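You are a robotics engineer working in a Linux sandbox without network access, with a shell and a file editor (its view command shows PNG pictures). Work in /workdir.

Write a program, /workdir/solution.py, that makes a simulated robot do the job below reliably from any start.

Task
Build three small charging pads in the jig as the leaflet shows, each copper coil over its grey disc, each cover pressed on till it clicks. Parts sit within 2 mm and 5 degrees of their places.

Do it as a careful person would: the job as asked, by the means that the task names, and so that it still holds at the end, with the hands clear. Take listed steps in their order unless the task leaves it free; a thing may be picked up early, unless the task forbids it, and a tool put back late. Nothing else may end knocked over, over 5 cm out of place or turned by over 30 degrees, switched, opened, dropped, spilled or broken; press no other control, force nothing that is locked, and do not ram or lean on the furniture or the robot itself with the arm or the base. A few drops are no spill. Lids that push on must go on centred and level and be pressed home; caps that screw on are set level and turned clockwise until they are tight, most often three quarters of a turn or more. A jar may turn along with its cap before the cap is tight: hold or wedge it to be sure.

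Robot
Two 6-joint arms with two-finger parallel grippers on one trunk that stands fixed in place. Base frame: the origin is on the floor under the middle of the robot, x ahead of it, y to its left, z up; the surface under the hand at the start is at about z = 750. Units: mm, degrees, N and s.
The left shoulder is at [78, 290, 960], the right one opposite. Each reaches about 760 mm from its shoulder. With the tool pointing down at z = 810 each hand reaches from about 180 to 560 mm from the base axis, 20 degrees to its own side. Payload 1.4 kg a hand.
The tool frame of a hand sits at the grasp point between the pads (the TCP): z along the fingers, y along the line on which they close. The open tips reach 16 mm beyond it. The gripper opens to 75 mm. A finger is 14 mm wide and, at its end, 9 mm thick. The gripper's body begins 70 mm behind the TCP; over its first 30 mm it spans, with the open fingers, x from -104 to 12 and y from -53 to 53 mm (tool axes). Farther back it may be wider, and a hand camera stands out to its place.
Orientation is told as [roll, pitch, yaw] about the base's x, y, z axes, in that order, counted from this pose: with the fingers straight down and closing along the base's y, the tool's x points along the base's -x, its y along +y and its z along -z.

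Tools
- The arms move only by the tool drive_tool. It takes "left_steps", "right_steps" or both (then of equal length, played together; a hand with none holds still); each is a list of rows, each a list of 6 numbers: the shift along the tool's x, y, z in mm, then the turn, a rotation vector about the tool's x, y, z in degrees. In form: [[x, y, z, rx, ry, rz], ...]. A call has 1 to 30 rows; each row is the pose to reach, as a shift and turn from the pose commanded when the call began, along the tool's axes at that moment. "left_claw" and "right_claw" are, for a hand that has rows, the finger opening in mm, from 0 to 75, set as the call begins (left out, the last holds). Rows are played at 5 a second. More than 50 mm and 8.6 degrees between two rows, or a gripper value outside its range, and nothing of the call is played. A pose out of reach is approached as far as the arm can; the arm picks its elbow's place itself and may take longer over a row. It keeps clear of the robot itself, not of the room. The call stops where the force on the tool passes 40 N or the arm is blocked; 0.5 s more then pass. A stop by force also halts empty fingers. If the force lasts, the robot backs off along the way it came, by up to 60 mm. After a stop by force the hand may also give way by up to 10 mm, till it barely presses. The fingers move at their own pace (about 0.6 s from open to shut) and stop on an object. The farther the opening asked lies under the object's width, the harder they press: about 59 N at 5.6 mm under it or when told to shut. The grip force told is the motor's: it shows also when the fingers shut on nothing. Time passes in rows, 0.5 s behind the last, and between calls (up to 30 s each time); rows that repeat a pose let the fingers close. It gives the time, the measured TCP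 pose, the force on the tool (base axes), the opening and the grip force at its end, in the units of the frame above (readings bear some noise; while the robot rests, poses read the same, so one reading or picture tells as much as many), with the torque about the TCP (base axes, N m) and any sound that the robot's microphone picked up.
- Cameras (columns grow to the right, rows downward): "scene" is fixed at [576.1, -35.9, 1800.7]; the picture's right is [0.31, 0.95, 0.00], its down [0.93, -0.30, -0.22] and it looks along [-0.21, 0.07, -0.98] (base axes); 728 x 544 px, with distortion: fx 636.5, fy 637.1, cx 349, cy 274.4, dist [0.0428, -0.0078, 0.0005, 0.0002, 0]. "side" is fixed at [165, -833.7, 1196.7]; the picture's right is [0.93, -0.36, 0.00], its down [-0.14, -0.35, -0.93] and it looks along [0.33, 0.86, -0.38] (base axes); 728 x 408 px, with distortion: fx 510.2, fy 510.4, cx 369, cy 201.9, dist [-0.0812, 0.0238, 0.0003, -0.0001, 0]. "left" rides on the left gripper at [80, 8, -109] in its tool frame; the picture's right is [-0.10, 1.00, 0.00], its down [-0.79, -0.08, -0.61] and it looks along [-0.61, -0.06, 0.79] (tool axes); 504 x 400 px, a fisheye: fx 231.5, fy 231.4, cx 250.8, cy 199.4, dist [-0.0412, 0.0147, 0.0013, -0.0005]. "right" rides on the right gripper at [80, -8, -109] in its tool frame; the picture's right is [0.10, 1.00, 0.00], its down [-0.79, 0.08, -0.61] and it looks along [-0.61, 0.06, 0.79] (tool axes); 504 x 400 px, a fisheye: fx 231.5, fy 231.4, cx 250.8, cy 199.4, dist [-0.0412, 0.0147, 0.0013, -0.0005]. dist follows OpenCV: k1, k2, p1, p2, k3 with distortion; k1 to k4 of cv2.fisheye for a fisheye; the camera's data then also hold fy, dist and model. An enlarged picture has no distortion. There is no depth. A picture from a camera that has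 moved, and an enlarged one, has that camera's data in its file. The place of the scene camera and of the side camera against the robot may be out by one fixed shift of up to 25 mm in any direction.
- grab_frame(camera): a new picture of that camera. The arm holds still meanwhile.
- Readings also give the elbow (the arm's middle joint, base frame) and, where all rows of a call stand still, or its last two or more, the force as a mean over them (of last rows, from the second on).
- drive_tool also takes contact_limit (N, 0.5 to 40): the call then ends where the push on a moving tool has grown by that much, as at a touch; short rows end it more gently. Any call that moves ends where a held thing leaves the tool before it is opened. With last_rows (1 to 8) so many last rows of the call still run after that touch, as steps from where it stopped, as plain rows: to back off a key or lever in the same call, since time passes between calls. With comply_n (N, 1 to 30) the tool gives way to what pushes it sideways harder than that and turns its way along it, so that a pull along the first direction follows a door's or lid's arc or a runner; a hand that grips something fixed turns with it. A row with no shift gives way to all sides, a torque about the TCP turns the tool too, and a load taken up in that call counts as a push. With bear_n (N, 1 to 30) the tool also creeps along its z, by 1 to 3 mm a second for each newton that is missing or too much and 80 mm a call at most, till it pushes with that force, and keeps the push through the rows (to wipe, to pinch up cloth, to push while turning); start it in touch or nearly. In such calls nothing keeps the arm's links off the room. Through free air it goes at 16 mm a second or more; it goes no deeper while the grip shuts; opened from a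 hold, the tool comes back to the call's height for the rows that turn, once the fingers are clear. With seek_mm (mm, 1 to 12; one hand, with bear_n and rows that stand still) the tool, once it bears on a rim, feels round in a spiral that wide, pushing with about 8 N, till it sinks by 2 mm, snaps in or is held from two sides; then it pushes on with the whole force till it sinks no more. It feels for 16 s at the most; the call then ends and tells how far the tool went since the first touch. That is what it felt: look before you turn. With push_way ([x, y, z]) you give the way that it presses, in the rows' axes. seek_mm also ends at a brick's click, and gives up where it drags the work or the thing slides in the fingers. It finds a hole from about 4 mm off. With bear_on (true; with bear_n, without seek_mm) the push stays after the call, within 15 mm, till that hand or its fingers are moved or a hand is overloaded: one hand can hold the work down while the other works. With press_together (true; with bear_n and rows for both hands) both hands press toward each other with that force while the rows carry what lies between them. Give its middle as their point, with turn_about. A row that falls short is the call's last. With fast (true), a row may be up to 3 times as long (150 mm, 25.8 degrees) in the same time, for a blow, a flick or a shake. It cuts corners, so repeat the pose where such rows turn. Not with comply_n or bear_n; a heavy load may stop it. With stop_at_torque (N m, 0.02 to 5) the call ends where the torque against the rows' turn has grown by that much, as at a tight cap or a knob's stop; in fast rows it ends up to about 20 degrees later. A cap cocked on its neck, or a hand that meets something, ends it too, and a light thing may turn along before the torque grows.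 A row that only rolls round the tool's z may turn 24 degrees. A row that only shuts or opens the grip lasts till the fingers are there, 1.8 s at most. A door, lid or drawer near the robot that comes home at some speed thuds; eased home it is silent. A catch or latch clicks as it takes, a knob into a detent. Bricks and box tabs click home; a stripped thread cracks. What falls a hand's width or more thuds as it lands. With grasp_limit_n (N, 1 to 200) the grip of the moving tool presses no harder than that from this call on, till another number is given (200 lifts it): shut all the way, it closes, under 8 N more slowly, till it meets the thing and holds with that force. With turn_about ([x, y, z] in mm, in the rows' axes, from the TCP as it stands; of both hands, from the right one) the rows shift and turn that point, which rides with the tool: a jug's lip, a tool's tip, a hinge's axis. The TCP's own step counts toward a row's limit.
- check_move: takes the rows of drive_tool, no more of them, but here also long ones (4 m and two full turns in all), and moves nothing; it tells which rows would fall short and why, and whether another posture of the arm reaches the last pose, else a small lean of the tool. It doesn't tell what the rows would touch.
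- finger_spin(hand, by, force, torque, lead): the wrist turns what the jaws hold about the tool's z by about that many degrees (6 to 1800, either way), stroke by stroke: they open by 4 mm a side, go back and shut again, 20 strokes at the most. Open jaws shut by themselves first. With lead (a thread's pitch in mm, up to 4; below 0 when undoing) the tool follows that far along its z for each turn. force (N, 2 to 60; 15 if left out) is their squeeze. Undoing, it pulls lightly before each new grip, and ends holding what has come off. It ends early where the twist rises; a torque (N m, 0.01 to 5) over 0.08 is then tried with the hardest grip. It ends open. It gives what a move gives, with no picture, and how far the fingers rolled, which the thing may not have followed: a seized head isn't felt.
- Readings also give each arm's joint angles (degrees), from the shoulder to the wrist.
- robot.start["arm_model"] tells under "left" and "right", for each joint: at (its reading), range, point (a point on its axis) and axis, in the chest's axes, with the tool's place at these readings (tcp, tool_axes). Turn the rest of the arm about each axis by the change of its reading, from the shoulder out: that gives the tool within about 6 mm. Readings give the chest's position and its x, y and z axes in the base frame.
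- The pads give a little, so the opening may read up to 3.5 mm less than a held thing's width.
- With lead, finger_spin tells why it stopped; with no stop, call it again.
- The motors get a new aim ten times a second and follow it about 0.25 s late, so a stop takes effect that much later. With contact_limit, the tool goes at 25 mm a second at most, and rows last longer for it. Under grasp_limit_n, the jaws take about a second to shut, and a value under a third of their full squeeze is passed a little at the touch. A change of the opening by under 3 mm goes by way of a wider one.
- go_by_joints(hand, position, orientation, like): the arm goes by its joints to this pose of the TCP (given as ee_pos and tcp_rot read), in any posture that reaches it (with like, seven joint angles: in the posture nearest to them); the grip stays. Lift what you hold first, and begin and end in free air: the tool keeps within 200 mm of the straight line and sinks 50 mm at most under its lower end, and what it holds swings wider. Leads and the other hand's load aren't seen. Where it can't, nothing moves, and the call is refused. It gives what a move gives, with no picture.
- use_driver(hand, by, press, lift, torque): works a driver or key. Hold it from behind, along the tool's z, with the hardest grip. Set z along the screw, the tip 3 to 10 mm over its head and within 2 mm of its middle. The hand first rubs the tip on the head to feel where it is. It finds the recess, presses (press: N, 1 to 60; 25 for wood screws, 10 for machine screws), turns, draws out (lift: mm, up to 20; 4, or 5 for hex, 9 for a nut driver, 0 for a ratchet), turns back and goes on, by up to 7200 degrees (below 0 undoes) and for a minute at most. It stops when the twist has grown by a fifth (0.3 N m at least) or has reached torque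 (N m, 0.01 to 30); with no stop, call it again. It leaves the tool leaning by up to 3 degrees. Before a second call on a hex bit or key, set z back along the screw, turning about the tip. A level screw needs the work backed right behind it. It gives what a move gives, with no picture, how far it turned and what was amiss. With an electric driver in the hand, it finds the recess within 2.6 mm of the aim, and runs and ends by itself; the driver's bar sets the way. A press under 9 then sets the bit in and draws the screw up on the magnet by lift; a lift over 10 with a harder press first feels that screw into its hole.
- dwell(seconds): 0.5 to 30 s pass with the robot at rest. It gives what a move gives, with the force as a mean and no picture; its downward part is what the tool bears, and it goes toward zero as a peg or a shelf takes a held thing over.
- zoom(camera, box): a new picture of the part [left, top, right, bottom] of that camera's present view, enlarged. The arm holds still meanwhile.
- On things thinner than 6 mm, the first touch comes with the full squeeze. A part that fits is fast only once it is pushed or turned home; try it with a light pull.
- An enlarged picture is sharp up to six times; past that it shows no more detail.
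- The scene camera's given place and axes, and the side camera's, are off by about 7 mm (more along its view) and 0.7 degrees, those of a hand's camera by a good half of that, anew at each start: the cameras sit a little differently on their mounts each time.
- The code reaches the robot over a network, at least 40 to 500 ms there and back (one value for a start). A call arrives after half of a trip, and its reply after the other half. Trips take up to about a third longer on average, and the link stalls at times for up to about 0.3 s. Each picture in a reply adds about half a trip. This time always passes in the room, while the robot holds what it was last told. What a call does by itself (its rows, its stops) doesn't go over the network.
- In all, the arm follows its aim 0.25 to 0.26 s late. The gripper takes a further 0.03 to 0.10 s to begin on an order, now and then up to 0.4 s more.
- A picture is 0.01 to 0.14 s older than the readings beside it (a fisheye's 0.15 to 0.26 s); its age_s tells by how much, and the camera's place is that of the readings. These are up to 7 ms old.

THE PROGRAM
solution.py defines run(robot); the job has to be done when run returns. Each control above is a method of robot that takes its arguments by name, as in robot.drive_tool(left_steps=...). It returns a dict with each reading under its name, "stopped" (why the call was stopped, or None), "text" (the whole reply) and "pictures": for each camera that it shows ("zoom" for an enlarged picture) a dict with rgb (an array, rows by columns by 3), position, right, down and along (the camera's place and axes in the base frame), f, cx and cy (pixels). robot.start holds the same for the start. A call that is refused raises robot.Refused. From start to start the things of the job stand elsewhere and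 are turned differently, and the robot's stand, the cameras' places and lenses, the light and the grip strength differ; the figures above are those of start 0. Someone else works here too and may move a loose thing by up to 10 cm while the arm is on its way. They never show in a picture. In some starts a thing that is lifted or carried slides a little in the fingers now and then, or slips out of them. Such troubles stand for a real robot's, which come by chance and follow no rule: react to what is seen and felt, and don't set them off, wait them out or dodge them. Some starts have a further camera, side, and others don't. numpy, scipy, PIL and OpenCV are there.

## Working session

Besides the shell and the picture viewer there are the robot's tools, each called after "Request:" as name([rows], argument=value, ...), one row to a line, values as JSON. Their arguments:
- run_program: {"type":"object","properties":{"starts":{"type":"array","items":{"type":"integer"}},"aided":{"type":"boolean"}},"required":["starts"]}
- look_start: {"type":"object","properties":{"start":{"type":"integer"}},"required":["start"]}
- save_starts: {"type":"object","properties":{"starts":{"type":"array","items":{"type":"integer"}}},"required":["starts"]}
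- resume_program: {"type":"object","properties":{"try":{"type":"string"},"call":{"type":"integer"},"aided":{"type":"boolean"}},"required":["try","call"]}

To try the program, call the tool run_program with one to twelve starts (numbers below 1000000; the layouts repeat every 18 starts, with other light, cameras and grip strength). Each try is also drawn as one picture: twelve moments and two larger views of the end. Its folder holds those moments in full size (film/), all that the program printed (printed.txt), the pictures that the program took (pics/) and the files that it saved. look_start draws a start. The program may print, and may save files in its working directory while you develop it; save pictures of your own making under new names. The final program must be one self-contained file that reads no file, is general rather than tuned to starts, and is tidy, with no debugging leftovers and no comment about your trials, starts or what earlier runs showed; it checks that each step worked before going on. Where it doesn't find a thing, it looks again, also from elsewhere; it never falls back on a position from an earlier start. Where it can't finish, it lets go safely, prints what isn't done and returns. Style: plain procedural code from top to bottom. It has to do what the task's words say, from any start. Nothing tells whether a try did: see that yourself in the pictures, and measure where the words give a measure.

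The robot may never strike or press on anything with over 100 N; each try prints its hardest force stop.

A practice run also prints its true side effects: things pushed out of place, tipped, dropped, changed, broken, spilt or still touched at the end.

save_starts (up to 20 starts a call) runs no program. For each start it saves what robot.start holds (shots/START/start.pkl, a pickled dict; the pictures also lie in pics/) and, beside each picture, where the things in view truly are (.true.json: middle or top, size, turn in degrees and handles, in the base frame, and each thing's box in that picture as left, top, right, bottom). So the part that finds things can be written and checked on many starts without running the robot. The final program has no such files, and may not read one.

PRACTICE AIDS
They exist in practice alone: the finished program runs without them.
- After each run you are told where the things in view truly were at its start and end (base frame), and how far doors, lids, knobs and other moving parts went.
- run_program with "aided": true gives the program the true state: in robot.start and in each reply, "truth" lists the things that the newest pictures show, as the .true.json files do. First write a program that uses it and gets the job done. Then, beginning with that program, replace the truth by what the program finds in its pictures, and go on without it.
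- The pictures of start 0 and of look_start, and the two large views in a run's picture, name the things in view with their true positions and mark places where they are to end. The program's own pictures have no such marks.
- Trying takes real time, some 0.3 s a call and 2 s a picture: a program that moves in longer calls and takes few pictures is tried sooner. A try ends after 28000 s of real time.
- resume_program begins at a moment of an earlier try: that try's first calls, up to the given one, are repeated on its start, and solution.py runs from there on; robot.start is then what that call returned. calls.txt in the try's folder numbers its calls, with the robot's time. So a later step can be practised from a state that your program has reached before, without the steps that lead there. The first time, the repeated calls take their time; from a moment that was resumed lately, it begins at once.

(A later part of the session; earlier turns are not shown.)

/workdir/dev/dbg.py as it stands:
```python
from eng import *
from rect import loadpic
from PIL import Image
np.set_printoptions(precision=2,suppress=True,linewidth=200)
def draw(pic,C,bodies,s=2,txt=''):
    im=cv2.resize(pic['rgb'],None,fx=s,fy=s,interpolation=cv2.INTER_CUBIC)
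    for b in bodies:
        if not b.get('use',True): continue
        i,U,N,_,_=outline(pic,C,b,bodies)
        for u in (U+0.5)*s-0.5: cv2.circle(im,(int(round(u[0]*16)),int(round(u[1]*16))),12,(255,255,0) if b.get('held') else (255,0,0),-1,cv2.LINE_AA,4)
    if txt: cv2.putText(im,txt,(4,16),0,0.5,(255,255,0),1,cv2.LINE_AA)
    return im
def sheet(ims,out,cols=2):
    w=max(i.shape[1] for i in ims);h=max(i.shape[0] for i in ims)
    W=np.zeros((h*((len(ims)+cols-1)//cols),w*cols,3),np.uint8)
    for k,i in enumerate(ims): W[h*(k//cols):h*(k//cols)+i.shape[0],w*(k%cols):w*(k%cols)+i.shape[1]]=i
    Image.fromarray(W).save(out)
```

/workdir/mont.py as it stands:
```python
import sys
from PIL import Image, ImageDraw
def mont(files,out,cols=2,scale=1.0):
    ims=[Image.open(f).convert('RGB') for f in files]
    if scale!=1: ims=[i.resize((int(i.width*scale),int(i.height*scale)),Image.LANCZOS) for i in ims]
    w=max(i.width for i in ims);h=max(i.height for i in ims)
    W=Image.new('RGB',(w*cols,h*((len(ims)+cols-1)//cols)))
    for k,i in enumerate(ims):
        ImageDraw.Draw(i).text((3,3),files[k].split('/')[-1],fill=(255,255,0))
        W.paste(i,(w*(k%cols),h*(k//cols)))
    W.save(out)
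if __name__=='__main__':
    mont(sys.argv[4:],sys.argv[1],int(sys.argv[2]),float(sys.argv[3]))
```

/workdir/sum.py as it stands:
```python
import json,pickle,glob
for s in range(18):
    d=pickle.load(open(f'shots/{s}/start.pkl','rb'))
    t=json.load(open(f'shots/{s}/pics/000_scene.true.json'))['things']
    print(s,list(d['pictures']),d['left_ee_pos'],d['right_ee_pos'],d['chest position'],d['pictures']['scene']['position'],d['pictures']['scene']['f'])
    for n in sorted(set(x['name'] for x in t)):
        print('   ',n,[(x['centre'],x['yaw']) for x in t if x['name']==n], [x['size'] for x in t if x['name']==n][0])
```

```bash
cd /workdir && cat dev/g2.py dev/g3.py dev/g4.py dev/g5.py; cat dev/bund.py; python sum.py; ls start0/pics shots/0 shots/0/* runs/*
```

```text
from bund import *
def post(r,ch,cr,z0,z1,x,y): return solid(ring(r,z0,x,y,16),ring(r,z1-ch,x,y,16),ring(r-cr,z1,x,y,16),tone=DARK)
def shell(g):
    return [solid(rounded(39,28,g['r'],0),rounded(39,28,g['r'],g['t']),tone=DARK),
      mark(rounded(g['ix'],g['iy'],g['ir'],g['iz']),tone=LIGHT),
      block(-g['tx'],-39,-g['ty'],g['ty'],0,g['tz'],tone=DARK),
      mark(square(-g['g0'],-g['g1'],g['g2'],g['g3'],g['gz']),tone=LIGHT),mark(square(-g['g0'],-g['g1'],-g['g3'],-g['g2'],g['gz']),tone=LIGHT),
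      post(g['pr'],g['ch'],g['cr'],g['fz'],g['pz'],g['px'],0),post(g['ar'],1,g['ac'],g['fz'],g['az'],g['ax'],g['ay']),post(g['br'],1,g['bc'],g['fz'],g['az'],g['ax'],-g['ay'])]
g=dict(r=9,t=2,ix=36.5,iy=25.5,ir=7,iz=3,tx=51,ty=5,tz=2,g0=50,g1=42.5,g2=0.7,g3=3.5,gz=2,pr=4.2,ch=1.3,cr=1.3,fz=4,pz=10,px=12,ar=1.5,az=10,ax=-26,ay=15,br=2.5,ac=0.8,bc=0.8)
Ts=[flat(365.4,339,766,86)]
fs=['shell_00','shell_01+shell_02','shell_03','shell_04','shell_05+shell_06','shell_07']
views=init(model(shell(g),1),Ts,fs)
g=bundle(shell,g,list(g),views,1,(8,6,5,4,3,2,1.5,1,1))
views=init(model(shell(g),1),Ts,fs)
g=bundle(shell,g,list(g),views,1)
show(model(shell(g),1),[views[i] for i in (1,4)],'../a.png',2,1.6)
from bund import *
import pickle
from base import rd
def rim(pts,out):
    pts=np.array(pts,float); n=len(pts)-1
    # always a silhouette: one face looks at the camera side, one away
    e=np.c_[pts[:-1],pts[1:],np.tile(np.array([0.6,0,-0.8])+0.001*np.array(out),(n,1)),np.tile(-np.array([0.6,0,-0.8])+0.001*np.array(out),(n,1))]
    return dict(edges=e,planes=None,weight=1.0,tone=DARK)
def fing(g,s):
    y=g['y0']
    m=lambda P:[(a,s*(b+y),c) for a,b,c in P]
    return [rim(m([(7,0,16),(g['xb'],0,g['zb']),(g['x2'],0,-10),(g['x3'],0,-25)]),(0,-s,0)),
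            rim(m([(7,0,16),(7,1.2,16)]),(0.6,0,0.8)),
            rim(m([(g['xo'],g['t0'],13),(g['xo'],g['t1'],g['z1']),(g['xo'],g['t2'],-30)]),(0,s,0))]
g=dict(y0=0,xb=-7,zb=16,x2=-33,x3=-52,xo=7,t0=4,t1=8,z1=-8,t2=22)
# both fingers as one model; the second is the mirror, placed by T
views=[]
for st in (0,4,6):
  for h in ('left','right'):
    V=dict(items=[])
    for f in ('fin_%s_75','fin_%s_55','fin_%s_35','finz_%s_35'):
        p,r,_=pickle.load(open(f'../runs/005_start{st}/{f%h}.pkl','rb'))
        S,L=pickle.load(open(f'../runs/005_start{st}/log.pkl','rb'))
        w=[x[3][h+'_gripper_width'] for x in L if x[0]=='path' and x[1]==h and abs(x[3][h+'_gripper_width']-int(f[-2:]))<3][0]
        V['items'].append((p,w)); V['C']=V['C0']=inv(rd(S,h))@cam_pose(S['pictures'][h])
    print(list(r),V['C0'][:3,3])
    views.append(V)
free=list(g); ng=len(free); g0=dict(g)
for V in views:
    p,w=V['items'][0]
    bs=[dict(model=model(fing(g,s),1),T=pose((0,s*w/2,0)),sigma=np.zeros(6)) for s in (1,-1)]
    V['C']=fit([p],V['C'],[5,5,5,.5,.5,.5],bs,(25,15,10,6,4))
for width in (14,10,8,6,4,3,2,1.5,1,1):
    rows=[];n=ng+6*len(views)
    for s in (1,-1):
        m=model(fing(g,s),1); dP=np.stack([(model(fing({**g,k:g[k]+0.02},s),1,m['counts'])['P']-m['P'])/0.02 for k in free],1)
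        for v,V in enumerate(views):
            C=V['C']
            for pic,w in V['items']:
                b=dict(model=m,T=pose((0,s*w/2,0)))
                i,U,N,wt,tone=outline(pic,C,b,[])
                at,power=edge_peaks(pic,U,N,tone,int(2.5*width+2)); power=power**3
                P=apply(b['T'],m['P'][i]); Q=apply(inv(C),P)
                G=np.c_[N,-(N*Q[:,:2]).sum(1)/Q[:,2]]*(pic['f']/Q[:,2:])@C[:3,:3].T
                J=np.zeros((len(i),n)); J[:,:ng]=np.einsum('nkj,nj->nk',dP[i],G)
                J[:,ng+6*v:ng+6*v+6]=-np.c_[G,np.radians(np.cross(P-C[:3,3],G))]
                rows.append((J,at,power,wt))
    J,at,power,weight=(np.concatenate(r) for r in zip(*rows))
    sig=np.r_[np.full(ng,3),np.tile([3,3,3,.3,.3,.3],len(views))]; x=np.r_[[g[k]-g0[k] for k in free],np.concatenate([gap(V['C0'],V['C']) for V in views])]; d=np.zeros(n)
    for w in np.geomspace(width,max(0.8,width/2),8):
        r=at-(J@d)[:,None]; pull=power*np.exp(-0.5*(r/w)**2)
        trust=weight*pull.sum(1)/(pull.sum(1)+0.1)/(3*min(w,2)**2); aim=(pull*at).sum(1)/(pull.sum(1)+1e-9)
        H=(J.T*trust)@J+np.diag(sig**-2.); d=np.linalg.solve(H,J.T@(trust*aim)-x/sig**2)
    for k,dd in zip(free,d): g[k]+=dd
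    for v,V in enumerate(views): V['C']=nudged(V['C'],d[ng+6*v:ng+6*v+6])
sd=np.sqrt(np.diag(np.linalg.inv(H)))
print(' '.join(f'{k}={g[k]:.2f}({s:.2f})' for k,s in zip(free,sd)))
for V in views: print(gap(V['C0'],V['C']),[w for p,w in V['items']])
sheet([draw(p,V['C'],[dict(model=model(fing(g,s),1),T=pose((0,s*w/2,0))) for s in (1,-1)],1.3) for V in (views[0],views[5]) for p,w in V['items'][::3]],'../a.png',2)
from bund import *
def cover(g):
    return [solid(rounded(39,28,9,0),rounded(39,28,9,g['h']-g['c']),rounded(39-g['d'],28-g['d'],9-g['d'],g['h']),tone=ANY),
      mark(rounded(g['ix'],g['iy'],g['ir'],g['h']+0.05),tone=DARK),
      mark(square(-g['b1'],g['b1'],-g['b2'],g['b3'],g['bz']),tone=REDDER),
      mark(square(-g['b1'],g['b1'],-g['b2'],g['b3'],g['bz']),weight=0)]
g=dict(h=9.5,c=1,d=1,ix=34,iy=23,ir=5,b1=52.5,b2=240,b3=40,bz=-11)
Ts=[flat(364,-322,766,86)]
fs=['cover_19','cover_20','cover_21','cover_22','side_cover']
views=init(model(cover(g),1),Ts,fs)
F=[k for k in g if k!='b2']
g=bundle(cover,g,F,views,1,(8,6,5,4,3,2,1.5,1,1))
views=init(model(cover(g),1),Ts,fs)
g=bundle(cover,g,F,views,1)
ims=[draw(V['pics'][0],V['C'],[dict(model=model(cover(g),1),T=Ts[0])],1.3) for V in views[1:3]]
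def pcb(g):
    z=g['t']+0.03
    return [block(-g['hx'],g['hx'],-22,22,0,g['t'],tone=(-1,0,0)),mark(ring(g['ra'],z,g['x'],g['y'],12)),mark(ring(g['rb'],z,g['x'],-g['y'],12)),
      block(g['w0'],g['w1'],-g['wy'],g['wy'],z,g['wz'],tone=REDDER),block(g['c0'],g['c1'],g['c2'],g['c3'],z,g['cz'],tone=DARK)]
g=dict(t=1.6,hx=8.5,ra=2,rb=3,x=0,y=14,w0=-8,w1=-4,wy=5,wz=4.6,c0=-2,c1=6,c2=0,c3=8,cz=2.6)
Ts=[flat(450,86,766,0)]
views=init(model(pcb(g),1),Ts,['pcb_09','pcb_10','pcb_11'],widths=(20,12,8,5,3,2))
g=bundle(pcb,g,list(g),views,1,(10,8,6,5,4,3,2,1.5,1,1))
ims+=[draw(V['pics'][0],V['C'],[dict(model=model(pcb(g),1),T=Ts[0])],1.3) for V in views[:3:2]]
sheet(ims,'../a.png',2)
from bund import *
def board(g):
    o=[mark(square(-g['bx0'],g['bx1'],-g['by'],g['by'],g['bz']),tone=REDDER)]
    for y in (190,114,38):
        x=g['dx']; o+=[solid(ring(22.5,0,x,y),ring(22.5,g['dt'],x,y),tone=DARK),mark(ring(g['dh'],g['dt']+.03,x,y,16))]
    for y in (-190,-114,-38):
        x=g['dx']; o+=[solid(ring(g['cr'],0,x,y),ring(g['cr'],g['ct'],x,y),tone=(0,-1,-1)),mark(ring(g['ch'],g['ct']+.03,x,y,16),tone=DARK),mark(ring(g['yr'],g['ct']+.03,x,y,24),tone=LIGHT)]
    for y in (190,114,38,-190,-114,-38):
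        o+=[solid(ring(g['pr'],0,x,y,16),ring(g['pr'],g['pz']-1,x,y,16),ring(g['pr']-g['pc'],g['pz'],x,y,16),foot=False)]
    for y in (-100,0,100):
        x=g['px']; o+=[block(x-8.45,x+8.45,y-22,y+22,0,1.4,tone=(-1,0,0)),block(x-8.3,x-4.15,y-5.5,y+5.5,1.4,4.45,tone=REDDER)]
    return o
g=dict(bx0=65,bx1=65,by=225,bz=-11,dx=29.5,dt=2,dh=5,cr=20,ct=2,ch=5,yr=8.5,pr=4,pz=6,pc=1,px=-47.5)
m=model(board(g),1.5); views=[]
for st,T in ((0,flat(498,-14,766,0.4)),(4,flat(465.5,2,766,0.6)),(6,flat(510,-49,766,-0.8))):
    views+=init(m,[T],[f'peg_{h}_{k}_w+peg_{h}_{k}' for h in ('left','right') for k in range(3)],run=f'005_start{st}',widths=(6,4,3,2,1))
g=bundle(board,g,list(g),views,1.5,(5,4,3,2,1.5,1,1))
show(model(board(g),1.5),[views[i] for i in (7,16)],'../a.png',2,1.3)
from dbg import *
def bundle(build,g,free,views,step=1.5,widths=(4,3,2,1.5,1,1),cs=(30,30,30,8,8,8),gs=1.0):
    """views: list of dict(pics=[..],C=..,Ts=[poses])"""
    g=dict(g); g0=dict(g); ng=len(free)
    for width in widths:
        m=model(build(g),step)
        dP=np.stack([(model(build({**g,k:g[k]+0.02}),step,m['counts'])['P']-m['P'])/0.02 for k in free],1)
        rows=[]; n=ng+6*len(views)
        for v,V in enumerate(views):
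            C=V['C']; bs=[dict(model=m,T=T) for T in V['Ts']]
            for b in bs:
              for pic in V['pics']:
                i,U,N,wt,tone=outline(pic,C,b,bs+V.get('occ',[]))
                if len(i)==0: continue
                at,power=edge_peaks(pic,U,N,tone,int(2.5*width+2))
                P=apply(b['T'],m['P'][i]); Q=apply(inv(C),P)
                G=np.c_[N,-(N*Q[:,:2]).sum(1)/Q[:,2]]*(pic['f']/Q[:,2:])@C[:3,:3].T
                J=np.zeros((len(i),n)); J[:,:ng]=np.einsum('nkj,nj->nk',dP[i],G@b['T'][:3,:3])
                J[:,ng+6*v:ng+6*v+6]=-np.c_[G,np.radians(np.cross(P-C[:3,3],G))]
                rows.append((J,at,power,wt))
        J,at,power,weight=(np.concatenate(r) for r in zip(*rows))
        sig=np.r_[np.full(ng,gs),np.tile(cs,len(views))]; x=np.r_[[g[k]-g0[k] for k in free],np.zeros(n-ng)]; d=np.zeros(n)
        for w in np.geomspace(width,max(0.8,width/2),8):
            r=at-(J@d)[:,None]; pull=power*np.exp(-0.5*(r/w)**2)
            trust=weight*pull.sum(1)/(pull.sum(1)+0.3)/(3*w*w); aim=(pull*at).sum(1)/(pull.sum(1)+1e-9)
            H=(J.T*trust)@J+np.diag(sig**-2.); d=np.linalg.solve(H,J.T@(trust*aim)-x/sig**2)
        for k,dd in zip(free,d): g[k]+=dd
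        for v,V in enumerate(views): V['C']=nudged(V['C'],d[ng+6*v:ng+6*v+6])
        hit=(power*np.exp(-0.5*((at-(J@d)[:,None])/1.2)**2)).max(1)
    sd=np.sqrt(np.diag(np.linalg.inv(H)))
    print('match',(weight*hit).sum()/weight.sum(),' '.join(f'{k}={g[k]:.2f}({s:.2f})' for k,s in zip(free,sd)))
    return g
def init(m,Ts,files,deg=8,run='004_start0',widths=(12,8,5,3,2,1)):
    views=[]
    for f in files:
        ps=[loadpic(f'../runs/{run}/{x}.pkl') for x in f.split('+')]; p=ps[0]; res=[]
        bs=[dict(model=m,T=T,sigma=np.zeros(6)) for T in Ts]
        fixed='scene' in f or 'side' in f
        for C in search(p,cam_pose(p),bs,2.5 if fixed else deg,cell=6,count=6):
            C=fit(ps[:1],C,[20,20,20,5,5,5],bs,widths); res.append((sum(b['match']*b['seen'] for b in bs)/sum(b['seen'] for b in bs),C))
        mt,C=max(res,key=lambda r:r[0]); print(f,round(mt,2),gap(cam_pose(p),C))
        views.append(dict(pics=ps,C=C,Ts=Ts))
    return views
def show(m,views,out,cols=3,s=1):
    sheet([draw(p,V['C'],[dict(model=m,T=T) for T in V['Ts']],s) for V in views for p in V['pics']],out,cols)
0 ['scene', 'right', 'left', 'side'] [299.2, 143.0, 969.4] [310.9, -116.5, 970.1] [0.1, 0.1, 960.1] [ 576.1  -35.9 1800.7] 636.5
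    bottom shell [([365.0, 333.0, 771.0], -4.0), ([465.0, 326.0, 771.0], -4.0), ([565.0, 320.0, 771.0], -4.0)] [56.0, 90.0, 10.0]
    circuit board [([450.0, 86.0, 768.0], -90.0), ([451.0, -14.0, 768.0], -90.0), ([452.0, -114.0, 768.0], -90.0)] [44.0, 17.0, 5.0]
    copper coil [([528.0, -51.0, 767.0], -90.0), ([529.0, -127.0, 767.0], -90.0), ([529.0, -203.0, 767.0], -90.0)] [40.0, 40.0, 2.0]
    ferrite disc [([526.0, 177.0, 767.0], -90.0), ([527.0, 101.0, 767.0], -90.0), ([527.0, 25.0, 767.0], -90.0)] [45.0, 45.0, 2.0]
    peg board [([498.0, -14.0, 761.0], -90.0)] [450.0, 130.0, 22.0]
    top cover [([364.0, -322.0, 771.0], -4.0), ([463.0, -329.0, 771.0], -4.0), ([563.0, -336.0, 771.0], -4.0)] [56.0, 78.0, 10.0]
1 ['scene', 'right', 'left', 'side'] [313.5, 112.4, 970.0] [297.4, -150.8, 969.1] [-0.2, 0.1, 960.0] [ 452.4 -100.7 1800.7] 491.6
    bottom shell [([389.0, 327.0, 771.0], -6.0), ([488.0, 317.0, 771.0], -6.0), ([588.0, 307.0, 771.0], -6.0)] [56.0, 90.0, 10.0]
    circuit board [([510.0, 105.0, 768.0], -90.0), ([509.0, 5.0, 768.0], -90.0), ([508.0, -95.0, 768.0], -90.0)] [44.0, 17.0, 5.0]
    copper coil [([586.0, -34.0, 767.0], -90.0), ([585.0, -110.0, 767.0], -90.0), ([585.0, -186.0, 767.0], -90.0)] [40.0, 40.0, 2.0]
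    ferrite disc [([588.0, 194.0, 767.0], -90.0), ([587.0, 118.0, 767.0], -90.0), ([586.0, 42.0, 767.0], -90.0)] [45.0, 45.0, 2.0]
    shell board [([489.0, 323.0, 758.0], -96.0)] [105.0, 280.0, 16.0]
    top cover [([411.0, -331.0, 771.0], 8.0), ([510.0, -316.0, 771.0], 8.0), ([609.0, -302.0, 771.0], 8.0)] [56.0, 78.0, 10.0]
2 ['scene', 'right', 'left', 'side'] [263.5, 467.0, 967.2] [305.9, -126.5, 992.2] [-0.1, -0.1, 960.0] [ 196.5 -169.  1792.4] 701.8
    bottom shell [([405.0, 317.0, 771.0], 3.0), ([505.0, 322.0, 771.0], 3.0), ([605.0, 327.0, 771.0], 3.0)] [56.0, 90.0, 10.0]
    circuit board [([501.0, 103.0, 768.0], -90.0), ([501.0, 3.0, 768.0], -90.0), ([502.0, -97.0, 768.0], -90.0)] [44.0, 17.0, 5.0]
    copper coil [([579.0, -35.0, 767.0], -90.0), ([579.0, -111.0, 767.0], -90.0), ([579.0, -187.0, 767.0], -90.0)] [40.0, 40.0, 2.0]
    ferrite disc [([578.0, 193.0, 767.0], -90.0), ([578.0, 117.0, 767.0], -90.0), ([578.0, 41.0, 767.0], -90.0)] [45.0, 45.0, 2.0]
    post cap [([375.0, 445.0, 757.0], -90.0)] [39.0, 39.0, 15.0]
    top cover [([399.0, -314.0, 771.0], 3.0), ([498.0, -308.0, 771.0], 3.0), ([598.0, -303.0, 771.0], 3.0)] [56.0, 78.0, 10.0]
3 ['scene', 'right', 'left', 'side'] [345.3, 191.0, 969.8] [311.7, -111.9, 969.9] [-0.0, -0.0, 959.8] [ 698.9  312.  2130.3] 739.8
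    bottom shell [([383.0, 365.0, 771.0], 5.0), ([482.0, 374.0, 771.0], 5.0), ([582.0, 382.0, 771.0], 5.0)] [56.0, 90.0, 10.0]
    circuit board [([512.0, 125.0, 768.0], -89.0), ([513.0, 25.0, 768.0], -89.0), ([515.0, -75.0, 768.0], -89.0)] [44.0, 17.0, 5.0]
    copper coil [([591.0, -12.0, 767.0], -89.0), ([592.0, -88.0, 767.0], -89.0), ([593.0, -164.0, 767.0], -89.0)] [40.0, 40.0, 2.0]
    ferrite disc [([587.0, 216.0, 767.0], -89.0), ([588.0, 140.0, 767.0], -89.0), ([590.0, 64.0, 767.0], -89.0)] [45.0, 45.0, 2.0]
    shell board [([482.0, 380.0, 758.0], -85.0)] [105.0, 280.0, 16.0]
    top cover [([461.0, -283.0, 771.0], 3.0), ([561.0, -279.0, 771.0], 3.0), ([660.0, -274.0, 771.0], 3.0)] [56.0, 78.0, 10.0]
4 ['scene', 'right', 'left', 'side'] [295.6, 156.2, 969.6] [312.8, -114.3, 969.8] [0.1, -0.0, 960.1] [ 588.    12.6 1733. ] 692.2
    bottom shell [([299.0, 305.0, 771.0], -3.0), ([399.0, 300.0, 771.0], -3.0), ([499.0, 295.0, 771.0], -3.0)] [56.0, 90.0, 10.0]
    circuit board [([417.0, 101.0, 768.0], -89.0), ([418.0, 1.0, 768.0], -89.0), ([419.0, -99.0, 768.0], -89.0)] [44.0, 17.0, 5.0]
    copper coil [([495.0, -36.0, 767.0], -89.0), ([496.0, -112.0, 767.0], -89.0), ([497.0, -188.0, 767.0], -89.0)] [40.0, 40.0, 2.0]
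    ferrite disc [([493.0, 192.0, 767.0], -89.0), ([494.0, 116.0, 767.0], -89.0), ([494.0, 40.0, 767.0], -89.0)] [45.0, 45.0, 2.0]
    shell board [([399.0, 307.0, 758.0], -93.0)] [105.0, 280.0, 16.0]
    top cover [([264.0, -307.0, 771.0], -1.0), ([364.0, -308.0, 771.0], -1.0), ([464.0, -309.0, 771.0], -1.0)] [56.0, 78.0, 10.0]
5 ['scene', 'right', 'left', 'side'] [309.9, 128.5, 969.2] [285.7, -171.1, 1016.1] [0.1, 0.1, 960.0] [ 650.3  131.6 1761.1] 646.8
    bottom shell [([356.0, 268.0, 771.0], -1.0), ([456.0, 265.0, 771.0], -1.0), ([556.0, 263.0, 771.0], -1.0)] [56.0, 90.0, 10.0]
    circuit board [([463.0, 55.0, 768.0], -90.0), ([463.0, -45.0, 768.0], -90.0), ([463.0, -145.0, 768.0], -90.0)] [44.0, 17.0, 5.0]
    copper coil [([540.0, -83.0, 767.0], -90.0), ([540.0, -159.0, 767.0], -90.0), ([540.0, -235.0, 767.0], -90.0)] [40.0, 40.0, 2.0]
< truncated lines 203-216 >
....0, 767.0], -89.0)] [40.0, 40.0, 2.0]
    ferrite disc [([588.0, 176.0, 767.0], -89.0), ([589.0, 100.0, 767.0], -89.0), ([590.0, 24.0, 767.0], -89.0)] [45.0, 45.0, 2.0]
    post cap [([375.0, 445.0, 757.0], -90.0)] [39.0, 39.0, 15.0]
    top cover [([370.0, -310.0, 771.0], 0.0), ([470.0, -309.0, 771.0], 0.0), ([570.0, -308.0, 771.0], 0.0)] [56.0, 78.0, 10.0]
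8 ['scene', 'right', 'left', 'side'] [346.7, 189.8, 969.6] [273.1, -441.9, 964.6] [-0.2, -0.1, 960.0] [  51.1  -40.7 1763.6] 739.8
    bottom shell [([366.0, 376.0, 771.0], -5.0), ([466.0, 367.0, 771.0], -5.0), ([565.0, 357.0, 771.0], -5.0)] [56.0, 90.0, 10.0]
    circuit board [([517.0, 129.0, 768.0], -91.0), ([515.0, 29.0, 768.0], -91.0), ([514.0, -71.0, 768.0], -91.0)] [44.0, 17.0, 5.0]
    copper coil [([592.0, -10.0, 767.0], -91.0), ([590.0, -86.0, 767.0], -91.0), ([589.0, -162.0, 767.0], -91.0)] [40.0, 40.0, 2.0]
    ferrite disc [([596.0, 218.0, 767.0], -91.0), ([595.0, 142.0, 767.0], -91.0), ([593.0, 66.0, 767.0], -91.0)] [45.0, 45.0, 2.0]
    shell board [([466.0, 373.0, 758.0], -95.0)] [105.0, 280.0, 16.0]
    top cover [([371.0, -277.0, 771.0], 0.0), ([471.0, -277.0, 771.0], 0.0), ([571.0, -277.0, 771.0], 0.0)] [56.0, 78.0, 10.0]
9 ['scene', 'right', 'left', 'side'] [277.8, 436.1, 1000.9] [242.2, -486.3, 1013.7] [-0.1, -0.0, 960.1] [  36.2  151.2 1755.9] 568.4
    bottom shell [([360.0, 282.0, 771.0], 2.0), ([460.0, 286.0, 771.0], 2.0), ([560.0, 289.0, 771.0], 2.0)] [56.0, 90.0, 10.0]
    circuit board [([455.0, 39.0, 768.0], -89.0), ([456.0, -61.0, 768.0], -89.0), ([457.0, -161.0, 768.0], -89.0)] [44.0, 17.0, 5.0]
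    copper coil [([534.0, -99.0, 767.0], -89.0), ([534.0, -175.0, 767.0], -89.0), ([535.0, -251.0, 767.0], -89.0)] [40.0, 40.0, 2.0]
    ferrite disc [([532.0, 129.0, 767.0], -89.0), ([532.0, 53.0, 767.0], -89.0), ([533.0, -23.0, 767.0], -89.0)] [45.0, 45.0, 2.0]
    post cap [([325.0, 395.0, 757.0], -90.0)] [39.0, 39.0, 15.0]
    top cover [([310.0, -370.0, 771.0], 0.0), ([410.0, -370.0, 771.0], 0.0), ([510.0, -371.0, 771.0], 0.0)] [56.0, 78.0, 10.0]
10 ['scene', 'right', 'left', 'side'] [259.7, 464.9, 966.8] [310.3, -135.2, 975.3] [0.0, 0.0, 960.0] [ 525.1   83.4 1814.6] 646.4
    bottom shell [([403.0, 329.0, 771.0], -10.0), ([501.0, 312.0, 771.0], -10.0), ([600.0, 296.0, 771.0], -10.0)] [56.0, 90.0, 10.0]
    circuit board [([463.0, 102.0, 768.0], -91.0), ([461.0, 2.0, 768.0], -91.0), ([459.0, -98.0, 768.0], -91.0)] [44.0, 17.0, 5.0]
    copper coil [([537.0, -38.0, 767.0], -91.0), ([536.0, -114.0, 767.0], -91.0), ([535.0, -190.0, 767.0], -91.0)] [40.0, 40.0, 2.0]
    ferrite disc [([541.0, 190.0, 767.0], -91.0), ([540.0, 114.0, 767.0], -91.0), ([539.0, 38.0, 767.0], -91.0)] [45.0, 45.0, 2.0]
    post cap [([325.0, 445.0, 757.0], -90.0)] [39.0, 39.0, 15.0]
    top cover [([340.0, -322.0, 771.0], 3.0), ([440.0, -318.0, 771.0], 3.0), ([540.0, -313.0, 771.0], 3.0)] [56.0, 78.0, 10.0]
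11 ['scene', 'right', 'left', 'side'] [299.7, 251.8, 970.5] [291.9, -410.4, 967.5] [0.3, -0.1, 959.9] [ 385.2  163.4 1830.1] 694.7
    bottom shell [([353.0, 393.0, 771.0], 3.0), ([453.0, 398.0, 771.0], 3.0), ([552.0, 403.0, 771.0], 3.0)] [56.0, 90.0, 10.0]
    circuit board [([469.0, 199.0, 768.0], -90.0), ([469.0, 99.0, 768.0], -90.0), ([468.0, -1.0, 768.0], -90.0)] [44.0, 17.0, 5.0]
    copper coil [([545.0, 60.0, 767.0], -90.0), ([545.0, -16.0, 767.0], -90.0), ([545.0, -92.0, 767.0], -90.0)] [40.0, 40.0, 2.0]
    ferrite disc [([546.0, 288.0, 767.0], -90.0), ([546.0, 212.0, 767.0], -90.0), ([546.0, 136.0, 767.0], -90.0)] [45.0, 45.0, 2.0]
    shell board [([452.0, 405.0, 758.0], -87.0)] [105.0, 280.0, 16.0]
    top cover [([325.0, -199.0, 771.0], -8.0), ([424.0, -213.0, 771.0], -8.0), ([523.0, -228.0, 771.0], -8.0)] [56.0, 78.0, 10.0]
12 ['scene', 'right', 'left', 'side'] [321.8, 228.6, 1019.6] [282.2, -436.0, 1002.8] [0.2, 0.1, 960.1] [ 605.8   16.2 2164.4] 739.8
    bottom shell [([338.0, 373.0, 771.0], 3.0), ([438.0, 378.0, 771.0], 3.0), ([538.0, 383.0, 771.0], 3.0)] [56.0, 90.0, 10.0]
    circuit board [([457.0, 154.0, 768.0], -90.0), ([457.0, 54.0, 768.0], -90.0), ([456.0, -46.0, 768.0], -90.0)] [44.0, 17.0, 5.0]
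    copper coil [([533.0, 15.0, 767.0], -90.0), ([533.0, -61.0, 767.0], -90.0), ([532.0, -137.0, 767.0], -90.0)] [40.0, 40.0, 2.0]
    ferrite disc [([535.0, 243.0, 767.0], -90.0), ([534.0, 167.0, 767.0], -90.0), ([534.0, 91.0, 767.0], -90.0)] [45.0, 45.0, 2.0]
    shell board [([438.0, 385.0, 758.0], -87.0)] [105.0, 280.0, 16.0]
    top cover [([334.0, -278.0, 771.0], 8.0), ([433.0, -264.0, 771.0], 8.0), ([532.0, -250.0, 771.0], 8.0)] [56.0, 78.0, 10.0]
13 ['scene', 'right', 'left', 'side'] [279.7, 439.9, 1005.5] [244.7, -482.9, 967.7] [-0.2, 0.1, 959.9] [  62.2  -79.5 1774.2] 620.3
    bottom shell [([440.0, 278.0, 771.0], -10.0), ([539.0, 260.0, 771.0], -10.0), ([637.0, 241.0, 771.0], -10.0)] [56.0, 90.0, 10.0]
    circuit board [([513.0, 40.0, 768.0], -90.0), ([513.0, -60.0, 768.0], -90.0), ([513.0, -160.0, 768.0], -90.0)] [44.0, 17.0, 5.0]
    copper coil [([590.0, -98.0, 767.0], -90.0), ([590.0, -174.0, 767.0], -90.0), ([590.0, -250.0, 767.0], -90.0)] [40.0, 40.0, 2.0]
    ferrite disc [([590.0, 130.0, 767.0], -90.0), ([590.0, 54.0, 767.0], -90.0), ([590.0, -22.0, 767.0], -90.0)] [45.0, 45.0, 2.0]
    post cap [([375.0, 395.0, 757.0], -90.0)] [39.0, 39.0, 15.0]
    top cover [([386.0, -384.0, 771.0], 1.0), ([486.0, -382.0, 771.0], 1.0), ([586.0, -381.0, 771.0], 1.0)] [56.0, 78.0, 10.0]
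14 ['scene', 'right', 'left', 'side'] [244.8, 484.0, 988.0] [276.9, -440.5, 966.4] [0.1, 0.0, 960.2] [ 102.   202.5 1770.9] 687.5
    bottom shell [([343.0, 361.0, 771.0], -7.0), ([442.0, 349.0, 771.0], -7.0), ([542.0, 337.0, 771.0], -7.0)] [56.0, 90.0, 10.0]
    circuit board [([451.0, 137.0, 768.0], -89.0), ([453.0, 37.0, 768.0], -89.0), ([454.0, -63.0, 768.0], -89.0)] [44.0, 17.0, 5.0]
    copper coil [([530.0, 0.0, 767.0], -89.0), ([532.0, -76.0, 767.0], -89.0), ([533.0, -152.0, 767.0], -89.0)] [40.0, 40.0, 2.0]
    ferrite disc [([526.0, 228.0, 767.0], -89.0), ([528.0, 152.0, 767.0], -89.0), ([529.0, 76.0, 767.0], -89.0)] [45.0, 45.0, 2.0]
    post cap [([325.0, 495.0, 757.0], -90.0)] [39.0, 39.0, 15.0]
    top cover [([428.0, -263.0, 771.0], 0.0), ([528.0, -263.0, 771.0], 0.0), ([628.0, -264.0, 771.0], 0.0)] [56.0, 78.0, 10.0]
15 ['scene', 'right', 'left', 'side'] [316.7, 98.9, 969.6] [235.6, -491.1, 1002.8] [0.0, -0.1, 959.9] [ 120.8 -133.2 1780.9] 679.6
    bottom shell [([336.0, 231.0, 771.0], 4.0), ([436.0, 238.0, 771.0], 4.0), ([536.0, 244.0, 771.0], 4.0)] [56.0, 90.0, 10.0]
    circuit board [([454.0, 31.0, 768.0], -90.0), ([454.0, -69.0, 768.0], -90.0), ([454.0, -169.0, 768.0], -90.0)] [44.0, 17.0, 5.0]
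    copper coil [([531.0, -107.0, 767.0], -90.0), ([531.0, -183.0, 767.0], -90.0), ([531.0, -259.0, 767.0], -90.0)] [40.0, 40.0, 2.0]
    ferrite disc [([531.0, 121.0, 767.0], -90.0), ([531.0, 45.0, 767.0], -90.0), ([531.0, -31.0, 767.0], -90.0)] [45.0, 45.0, 2.0]
    shell board [([436.0, 244.0, 758.0], -86.0)] [105.0, 280.0, 16.0]
    top cover [([315.0, -373.0, 771.0], -4.0), ([415.0, -379.0, 771.0], -4.0), ([515.0, -385.0, 771.0], -4.0)] [56.0, 78.0, 10.0]
16 ['scene', 'right', 'left', 'side'] [319.5, 102.1, 969.6] [241.2, -491.0, 967.6] [0.0, -0.1, 959.9] [ 521.5 -229.6 1791.6] 501.5
    bottom shell [([417.0, 228.0, 771.0], 1.0), ([517.0, 229.0, 771.0], 1.0), ([617.0, 230.0, 771.0], 1.0)] [56.0, 90.0, 10.0]
    circuit board [([517.0, 32.0, 768.0], -90.0), ([517.0, -68.0, 768.0], -90.0), ([517.0, -168.0, 768.0], -90.0)] [44.0, 17.0, 5.0]
    copper coil [([594.0, -106.0, 767.0], -90.0), ([594.0, -182.0, 767.0], -90.0), ([594.0, -258.0, 767.0], -90.0)] [40.0, 40.0, 2.0]
    ferrite disc [([594.0, 122.0, 767.0], -90.0), ([594.0, 46.0, 767.0], -90.0), ([594.0, -30.0, 767.0], -90.0)] [45.0, 45.0, 2.0]
    shell board [([517.0, 235.0, 758.0], -89.0)] [105.0, 280.0, 16.0]
    top cover [([373.0, -380.0, 771.0], 1.0), ([473.0, -378.0, 771.0], 1.0), ([573.0, -376.0, 771.0], 1.0)] [56.0, 78.0, 10.0]
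17 ['scene', 'right', 'left', 'side'] [279.7, 433.9, 967.6] [240.4, -487.0, 967.2] [-0.0, 0.1, 960.1] [ 126.   100.9 1794.1] 610.9
    bottom shell [([380.0, 241.0, 771.0], 5.0), ([479.0, 250.0, 771.0], 5.0), ([579.0, 259.0, 771.0], 5.0)] [56.0, 90.0, 10.0]
    circuit board [([463.0, 40.0, 768.0], -90.0), ([463.0, -60.0, 768.0], -90.0), ([463.0, -160.0, 768.0], -90.0)] [44.0, 17.0, 5.0]
    copper coil [([540.0, -98.0, 767.0], -90.0), ([540.0, -174.0, 767.0], -90.0), ([540.0, -250.0, 767.0], -90.0)] [40.0, 40.0, 2.0]
    ferrite disc [([540.0, 130.0, 767.0], -90.0), ([540.0, 54.0, 767.0], -90.0), ([540.0, -22.0, 767.0], -90.0)] [45.0, 45.0, 2.0]
    post cap [([325.0, 395.0, 757.0], -90.0)] [39.0, 39.0, 15.0]
    top cover [([368.0, -376.0, 771.0], 0.0), ([468.0, -377.0, 771.0], 0.0), ([568.0, -377.0, 771.0], 0.0)] [56.0, 78.0, 10.0]
shots/0/start.pkl

runs/002_start8:
calls.txt
cover.png
film
film.png
jig.png
jig1.png
l1.png
l2.png
l3.png
l4.png
l5.png
l6.png
l7.png
l8.png
leaf.png
pegs.png
pegs2.png
pics
printed.txt
shell.png
solution.py

runs/003_start0:
calls.txt
film
film.png
h0.pkl
h0.png
h1.pkl
h1.png
h2.pkl
h2.png
h3.pkl
h3.png
h4.pkl
h4.png
pics
printed.txt
s1.pkl
s1.png
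s2.pkl
s2.png
s3.pkl
s3.png
s4.pkl
s4.png
s5.pkl
s5.png
solution.py

runs/004_start0:
calls.txt
coil_23.pkl
coil_23.png
cover_19.pkl
cover_19.png
cover_20.pkl
cover_20.png
cover_21.pkl
cover_21.png
cover_22.pkl
cover_22.png
disc_08.pkl
disc_08.png
film
film.png
jig_12.pkl
jig_12.png
jig_13.pkl
jig_13.png
jig_14.pkl
jig_14.png
jig_15.pkl
jig_15.png
jig_16.pkl
jig_16.png
jig_17.pkl
jig_17.png
jig_18.pkl
jig_18.png
jig_24.pkl
jig_24.png
jig_25.pkl
jig_25.png
jig_26.pkl
jig_26.png
jig_27.pkl
jig_27.png
log.pkl
pcb_09.pkl
pcb_09.png
pcb_10.pkl
pcb_10.png
pcb_11.pkl
pcb_11.png
pics
printed.txt
scene_jig.pkl
scene_jig.png
scene_jig0.pkl
scene_jig0.png
scene_jig1.pkl
scene_jig1.png
scene_jig2.pkl
scene_jig2.png
shell_00.pkl
shell_00.png
shell_01.pkl
shell_01.png
shell_02.pkl
shell_02.png
shell_03.pkl
shell_03.png
shell_04.pkl
shell_04.png
shell_05.pkl
shell_05.png
shell_06.pkl
shell_06.png
shell_07.pkl
shell_07.png
side_cover.pkl
side_cover.png
side_jig.pkl
side_jig.png
side_peg.pkl
side_peg.png
side_shell.pkl
side_shell.png
solution.py

runs/005_start0:
calls.txt
film
film.png
fin_left_15.pkl
fin_left_15.png
fin_left_35.pkl
fin_left_35.png
fin_left_55.pkl
fin_left_55.png
fin_left_75.pkl
fin_left_75.png
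fin_right_15.pkl
fin_right_15.png
fin_right_35.pkl
fin_right_35.png
fin_right_55.pkl
fin_right_55.png
fin_right_75.pkl
fin_right_75.png
finz_left_15.pkl
finz_left_15.png
finz_left_35.pkl
finz_left_35.png
finz_right_15.pkl
finz_right_15.png
finz_right_35.pkl
finz_right_35.png
log.pkl
peg_left_0.pkl
peg_left_0.png
peg_left_0_w.pkl
peg_left_0_w.png
peg_left_1.pkl
peg_left_1.png
peg_left_1_w.pkl
peg_left_1_w.png
peg_left_2.pkl
peg_left_2.png
peg_left_2_w.pkl
peg_left_2_w.png
peg_right_0.pkl
peg_right_0.png
peg_right_0_w.pkl
peg_right_0_w.png
peg_right_1.pkl
peg_right_1.png
peg_right_1_w.pkl
peg_right_1_w.png
peg_right_2.pkl
peg_right_2.png
peg_right_2_w.pkl
peg_right_2_w.png
pics
printed.txt
scene_board.pkl
scene_board.png
scene_coil.pkl
scene_coil.png
scene_cover.pkl
scene_cover.png
scene_disc.pkl
scene_disc.png
side_board.pkl
side_board.png
side_coil.pkl
side_coil.png
side_cover.pkl
side_cover.png
side_disc.pkl
side_disc.png
solution.py

runs/005_start4:
calls.txt
film
film.png
fin_left_15.pkl
fin_left_15.png
fin_left_35.pkl
fin_left_35.png
fin_left_55.pkl
fin_left_55.png
fin_left_75.pkl
fin_left_75.png
fin_right_15.pkl
fin_right_15.png
fin_right_35.pkl
fin_right_35.png
fin_right_55.pkl
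fin_right_55.png
fin_right_75.pkl
fin_right_75.png
finz_left_15.pkl
finz_left_15.png
finz_left_35.pkl
finz_left_35.png
finz_right_15.pkl
finz_right_15.png
finz_right_35.pkl
finz_right_35.png
log.pkl
peg_left_0.pkl
peg_left_0.png
peg_left_0_w.pkl
peg_left_0_w.png
peg_left_1.pkl
peg_left_1.png
peg_left_1_w.pkl
peg_left_1_w.png
peg_left_2.pkl
peg_left_2.png
peg_left_2_w.pkl
peg_left_2_w.png
peg_right_0.pkl
peg_right_0.png
peg_right_0_w.pkl
peg_right_0_w.png
peg_right_1.pkl
peg_right_1.png
peg_right_1_w.pkl
peg_right_1_w.png
peg_right_2.pkl
peg_right_2.png
peg_right_2_w.pkl
peg_right_2_w.png
pics
printed.txt
scene_board.pkl
scene_board.png
scene_coil.pkl
scene_coil.png
scene_cover.pkl
scene_cover.png
scene_disc.pkl
scene_disc.png
side_board.pkl
side_board.png
side_coil.pkl
side_coil.png
side_cover.pkl
side_cover.png
side_disc.pkl
side_disc.png
solution.py

runs/005_start6:
calls.txt
film
film.png
fin_left_15.pkl
fin_left_15.png
fin_left_35.pkl
fin_left_35.png
fin_left_55.pkl
fin_left_55.png
fin_left_75.pkl
fin_left_75.png
fin_right_15.pkl
fin_right_15.png
fin_right_35.pkl
fin_right_35.png
fin_right_55.pkl
fin_right_55.png
fin_right_75.pkl
fin_right_75.png
finz_left_15.pkl
finz_left_15.png
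finz_left_35.pkl
finz_left_35.png
finz_right_15.pkl
finz_right_15.png
finz_right_35.pkl
finz_right_35.png
log.pkl
peg_left_0.pkl
peg_left_0.png
peg_left_0_w.pkl
peg_left_0_w.png
peg_left_1.pkl
peg_left_1.png
peg_left_1_w.pkl
peg_left_1_w.png
peg_left_2.pkl
peg_left_2.png
peg_left_2_w.pkl
peg_left_2_w.png
peg_right_0.pkl
peg_right_0.png
peg_right_0_w.pkl
peg_right_0_w.png
peg_right_1.pkl
peg_right_1.png
peg_right_1_w.pkl
peg_right_1_w.png
peg_right_2.pkl
peg_right_2.png
peg_right_2_w.pkl
peg_right_2_w.png
pics
printed.txt
scene_board.pkl
scene_board.png
scene_coil.pkl
scene_coil.png
scene_cover.pkl
scene_cover.png
scene_disc.pkl
scene_disc.png
side_board.pkl
side_board.png
side_coil.pkl
side_coil.png
side_cover.pkl
side_cover.png
side_disc.pkl
side_disc.png
solution.py

runs/006_start0:
calls.txt
film
film.png
log.pkl
pics
printed.txt
solution.py
st_00.pkl
st_00.png
st_01.pkl
st_01.png
st_02.pkl
st_02.png
st_03.pkl
st_03.png
st_04.pkl
st_04.png
st_05.pkl
st_05.png
st_06.pkl
st_06.png
st_07.pkl
st_07.png
st_08.pkl
st_08.png
st_09.pkl
st_09.png
st_10.pkl
st_10.png
st_11.pkl
st_11.png
st_12.pkl
st_12.png
st_13.pkl
st_13.png
st_14.pkl
st_14.png
st_15.pkl
st_15.png
st_16.pkl
st_16.png
st_17.pkl
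st_17.png
st_18.pkl
st_18.png
st_19.pkl
st_19.png
st_20.pkl
st_20.png
st_21.pkl
st_21.png
st_22.pkl
st_22.png
st_23.pkl
st_23.png
st_24.pkl
st_24.png
st_25.pkl
st_25.png
st_26.pkl
st_26.png
st_27.pkl
st_27.png
st_28.pkl
st_28.png
st_29.pkl
st_29.png
st_30.pkl
st_30.png
st_31.pkl
st_31.png
st_32.pkl
st_32.png
st_33.pkl
st_33.png
st_34.pkl
st_34.png
st_35.pkl
st_35.png
st_36.pkl
st_36.png
st_37.pkl
st_37.png
st_38.pkl
st_38.png
st_39.pkl
st_39.png
st_40.pkl
st_40.png
st_41.pkl
st_41.png
st_42.pkl
st_42.png
st_43.pkl
st_43.png
st_44.pkl
st_44.png
st_45.pkl
st_45.png
st_46.pkl
st_46.png

shots/0:
pics
start.pkl

shots/0/pics:
000_left.json
000_left.png
000_left.true.json
000_right.json
000_right.png
000_right.true.json
000_scene.json
000_scene.png
000_scene.true.json
000_side.json
000_side.png
000_side.true.json

start0/pics:
000_left.json
000_left.png
000_right.json
000_right.png
000_scene.json
000_scene.png
000_side.json
000_side.png
```

View /workdir/start0/pics/000_scene.png

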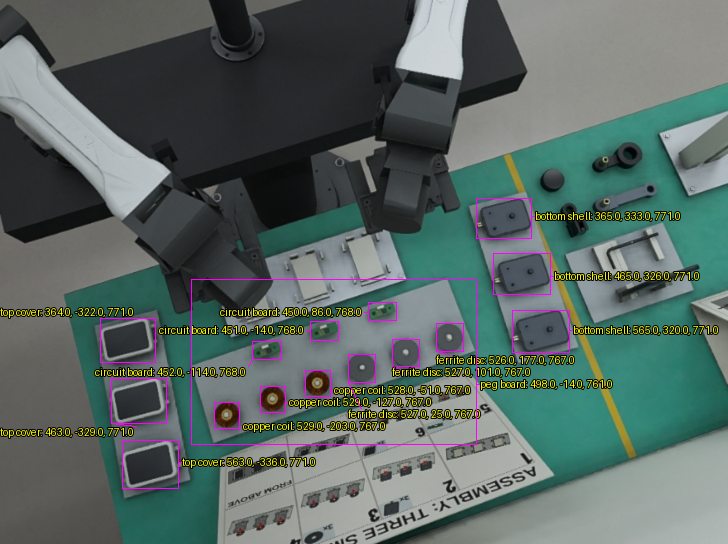

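View /workdir/start0/pics/000_side.png

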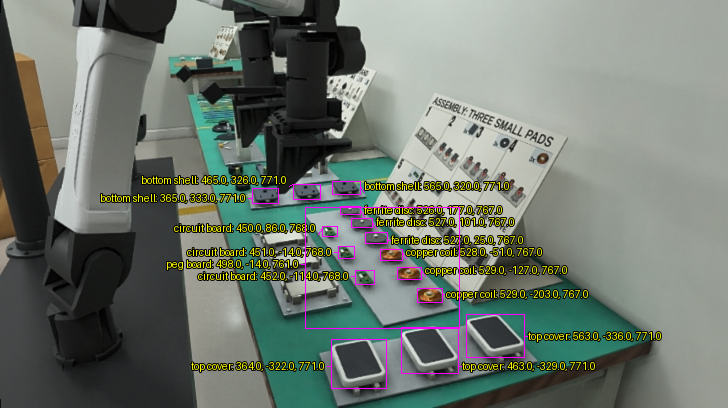

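```bash
cd /workdir && python mont.py a.png 3 0.9 runs/004_start0/jig_12.png runs/004_start0/shell_01.png runs/004_start0/cover_20.png runs/005_start4/peg_left_0_w.png runs/005_start4/peg_right_2.png runs/005_start0/fin_left_55.png && python - <<'E'
import pickle,numpy as np
s=pickle.load(open('shots/0/start.pkl','rb'))
print(s['arm_model']['left']); print(s['arm_model']['right']['range']); print(s.keys()); print(s['text'][:1500])
E
cat runs/006_start0/calls.txt | head -8; cat dev/an2.py
```

```text
{'at': [28.74, 11.31, 0.0, 94.55, 74.1, 89.33, 28.16], 'range': [[-148.0, 173.0], [-88.0, 118.0], [0.0, 0.0], [2.0, 175.0], [-88.0, 88.0], [2.0, 178.0], [-118.0, 118.0]], 'point': [[60.0, 300.0, -40.9], [77.5, 290.4, 0.0], [77.5, 290.4, 0.0], [122.9, 265.5, 258.9], [344.0, 144.3, 249.6], [378.6, 125.3, 175.6], [343.8, 143.9, 140.3]], 'axis': [[0.0, 0.0, -1.0], [0.4808, 0.8768, 0.0], [0.0, 0.0, 0.0], [0.4808, 0.8768, 0.0], [0.4808, 0.8768, 0.0], [0.8768, -0.4808, 0.0006], [0.0051, 0.0105, 0.9999]], 'slides': [False, False, False, False, False, False, False], 'tcp': [299.2, 143.0, 9.5], 'tool_axes': [[-0.9999, 0.01, 0.005], [0.0099, 0.9999, -0.0106], [-0.0051, -0.0105, -0.9999]]}
[[-148.0, 173.0], [-88.0, 118.0], [0.0, 0.0], [2.0, 175.0], [-88.0, 88.0], [2.0, 178.0], [-118.0, 118.0]]
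dict_keys(['stopped', 'text', 'time', 'left_ee_pos', 'left_tcp_rot', 'left_contact_force', 'left_torque', 'left_gripper_width', 'left_gripper_force', 'left_joint angles', 'left_elbow', 'right_ee_pos', 'right_tcp_rot', 'right_contact_force', 'right_torque', 'right_gripper_width', 'right_gripper_force', 'right_joint angles', 'right_elbow', 'chest position', 'chest axes', 'pictures', 'arm_model'])
time: 0.0
left_ee_pos: [299.2, 143.0, 969.4]
left_tcp_rot: [-0.6, 0.3, -0.6]
left_contact_force: [-0.5, 0.2, 0.0]
left_torque: [-0.01, -0.01, 0.03]
left_gripper_width: 75.1
left_gripper_force: 0.1
left_joint angles: [28.7, 11.3, 0.0, 94.6, 74.1, 89.3, 28.2]
left_elbow: [122.5, 263.7, 1216.6]
right_ee_pos: [310.9, -116.5, 970.1]
right_tcp_rot: [0.6, 0.2, 0.5]
right_contact_force: [-0.3, 0.4, -0.2]
right_torque: [0.01, 0.02, -0.01]
right_gripper_width: 75.1
right_gripper_force: 0.0
right_joint angles: [31.7, 16.5, 0.0, 88.0, 75.4, 89.3, 31.1]
right_elbow: [138.7, -251.0, 1215.2]
chest position: [0.1, 0.1, 960.1]
chest axes: [[1.0, 0.0, 0.0], [0.0, 1.0, 0.0], [0.0, 0.0, 1.0]]
1 1.5 s go_by_joints
2 2.6 s go_by_joints
3 4.0 s drive_tool
4 4.7 s drive_tool
5 4.8 s zoom
6 6.0 s drive_tool
7 6.0 s zoom
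8 7.0 s drive_tool
from kin import mk,fk,ik,IDX,rd
from dbg import *
import pickle, geo
S,L=pickle.load(open('../runs/006_start0/log.pkl','rb'))
h='left'; m=mk(S,h)
g=dict(px0=55.4,px1=55.0,py=154.3,z0=-6,bx=35.7,by=20.8,bz=9.7,cw=0.01,ch=1,wz=14.4,wy=28.5,wt=3.9,s0=22,s1=36,wx=39.5,e0=7,e1=22)
o=geo.jig(g); o[0]=mark(square(-55.4,55,-154.3,154.3,0),tone=REDDER)
b=dict(model=model(o,2),T=flat(341,-15,756,0.4),sigma=np.zeros(6))
X=nudged(inv(rd(S,h))@cam_pose(S['pictures'][h]),np.array([-0.48,-0.27,3.22,-0.33,-0.14,0.33]))
E=None; A=[];Bq=[]
for k,(kind,_,Cm,r) in enumerate(L[3:]):
    q=np.array(r[h+'_joint angles'])[IDX]; qc=ik(m,Cm,q); qm=ik(m,rd(r,h),q)
    if k==0: q0=qc
    J=fk(m,qm)[1]; Jm=J.copy(); Jm[:3]*=180/np.pi/1000
    tau=Jm.T@np.r_[r[h+'_contact_force'],r[h+'_torque']]; A.append(np.radians(qc-qm)); Bq.append(tau)
    if kind=='dwell': print('dwell',qm-q0); continue
    p=loadpic(f'../runs/006_start0/st_{k:02d}.pkl')
    if E is None:
        res=[]
        for C in search(p,cam_pose(p),[b],8): C=fit([p],C,[20,20,20,5,5,5],[b],(8,5,3,2,1)); res.append((b['match'],C))
        C=max(res,key=lambda r:r[0])[1]
    else: C=fit([p],rd(r,h)@E,[5,5,5,2,2,2],[b],(4,3,2,1,1))
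    E=inv(rd(r,h))@C
    qt=ik(m,C@inv(X),qm)
    print(k,'%.2f'%(qc-q0)[1],'lag',qc-qm,'true-read',qt-qm,gap(rd(r,h),C@inv(X))[:3],'%.2f'%b['match'])
A=np.array(A);Bq=np.array(Bq)
print([np.polyfit(A[:,i],Bq[:,i],1) for i in range(6)])
```

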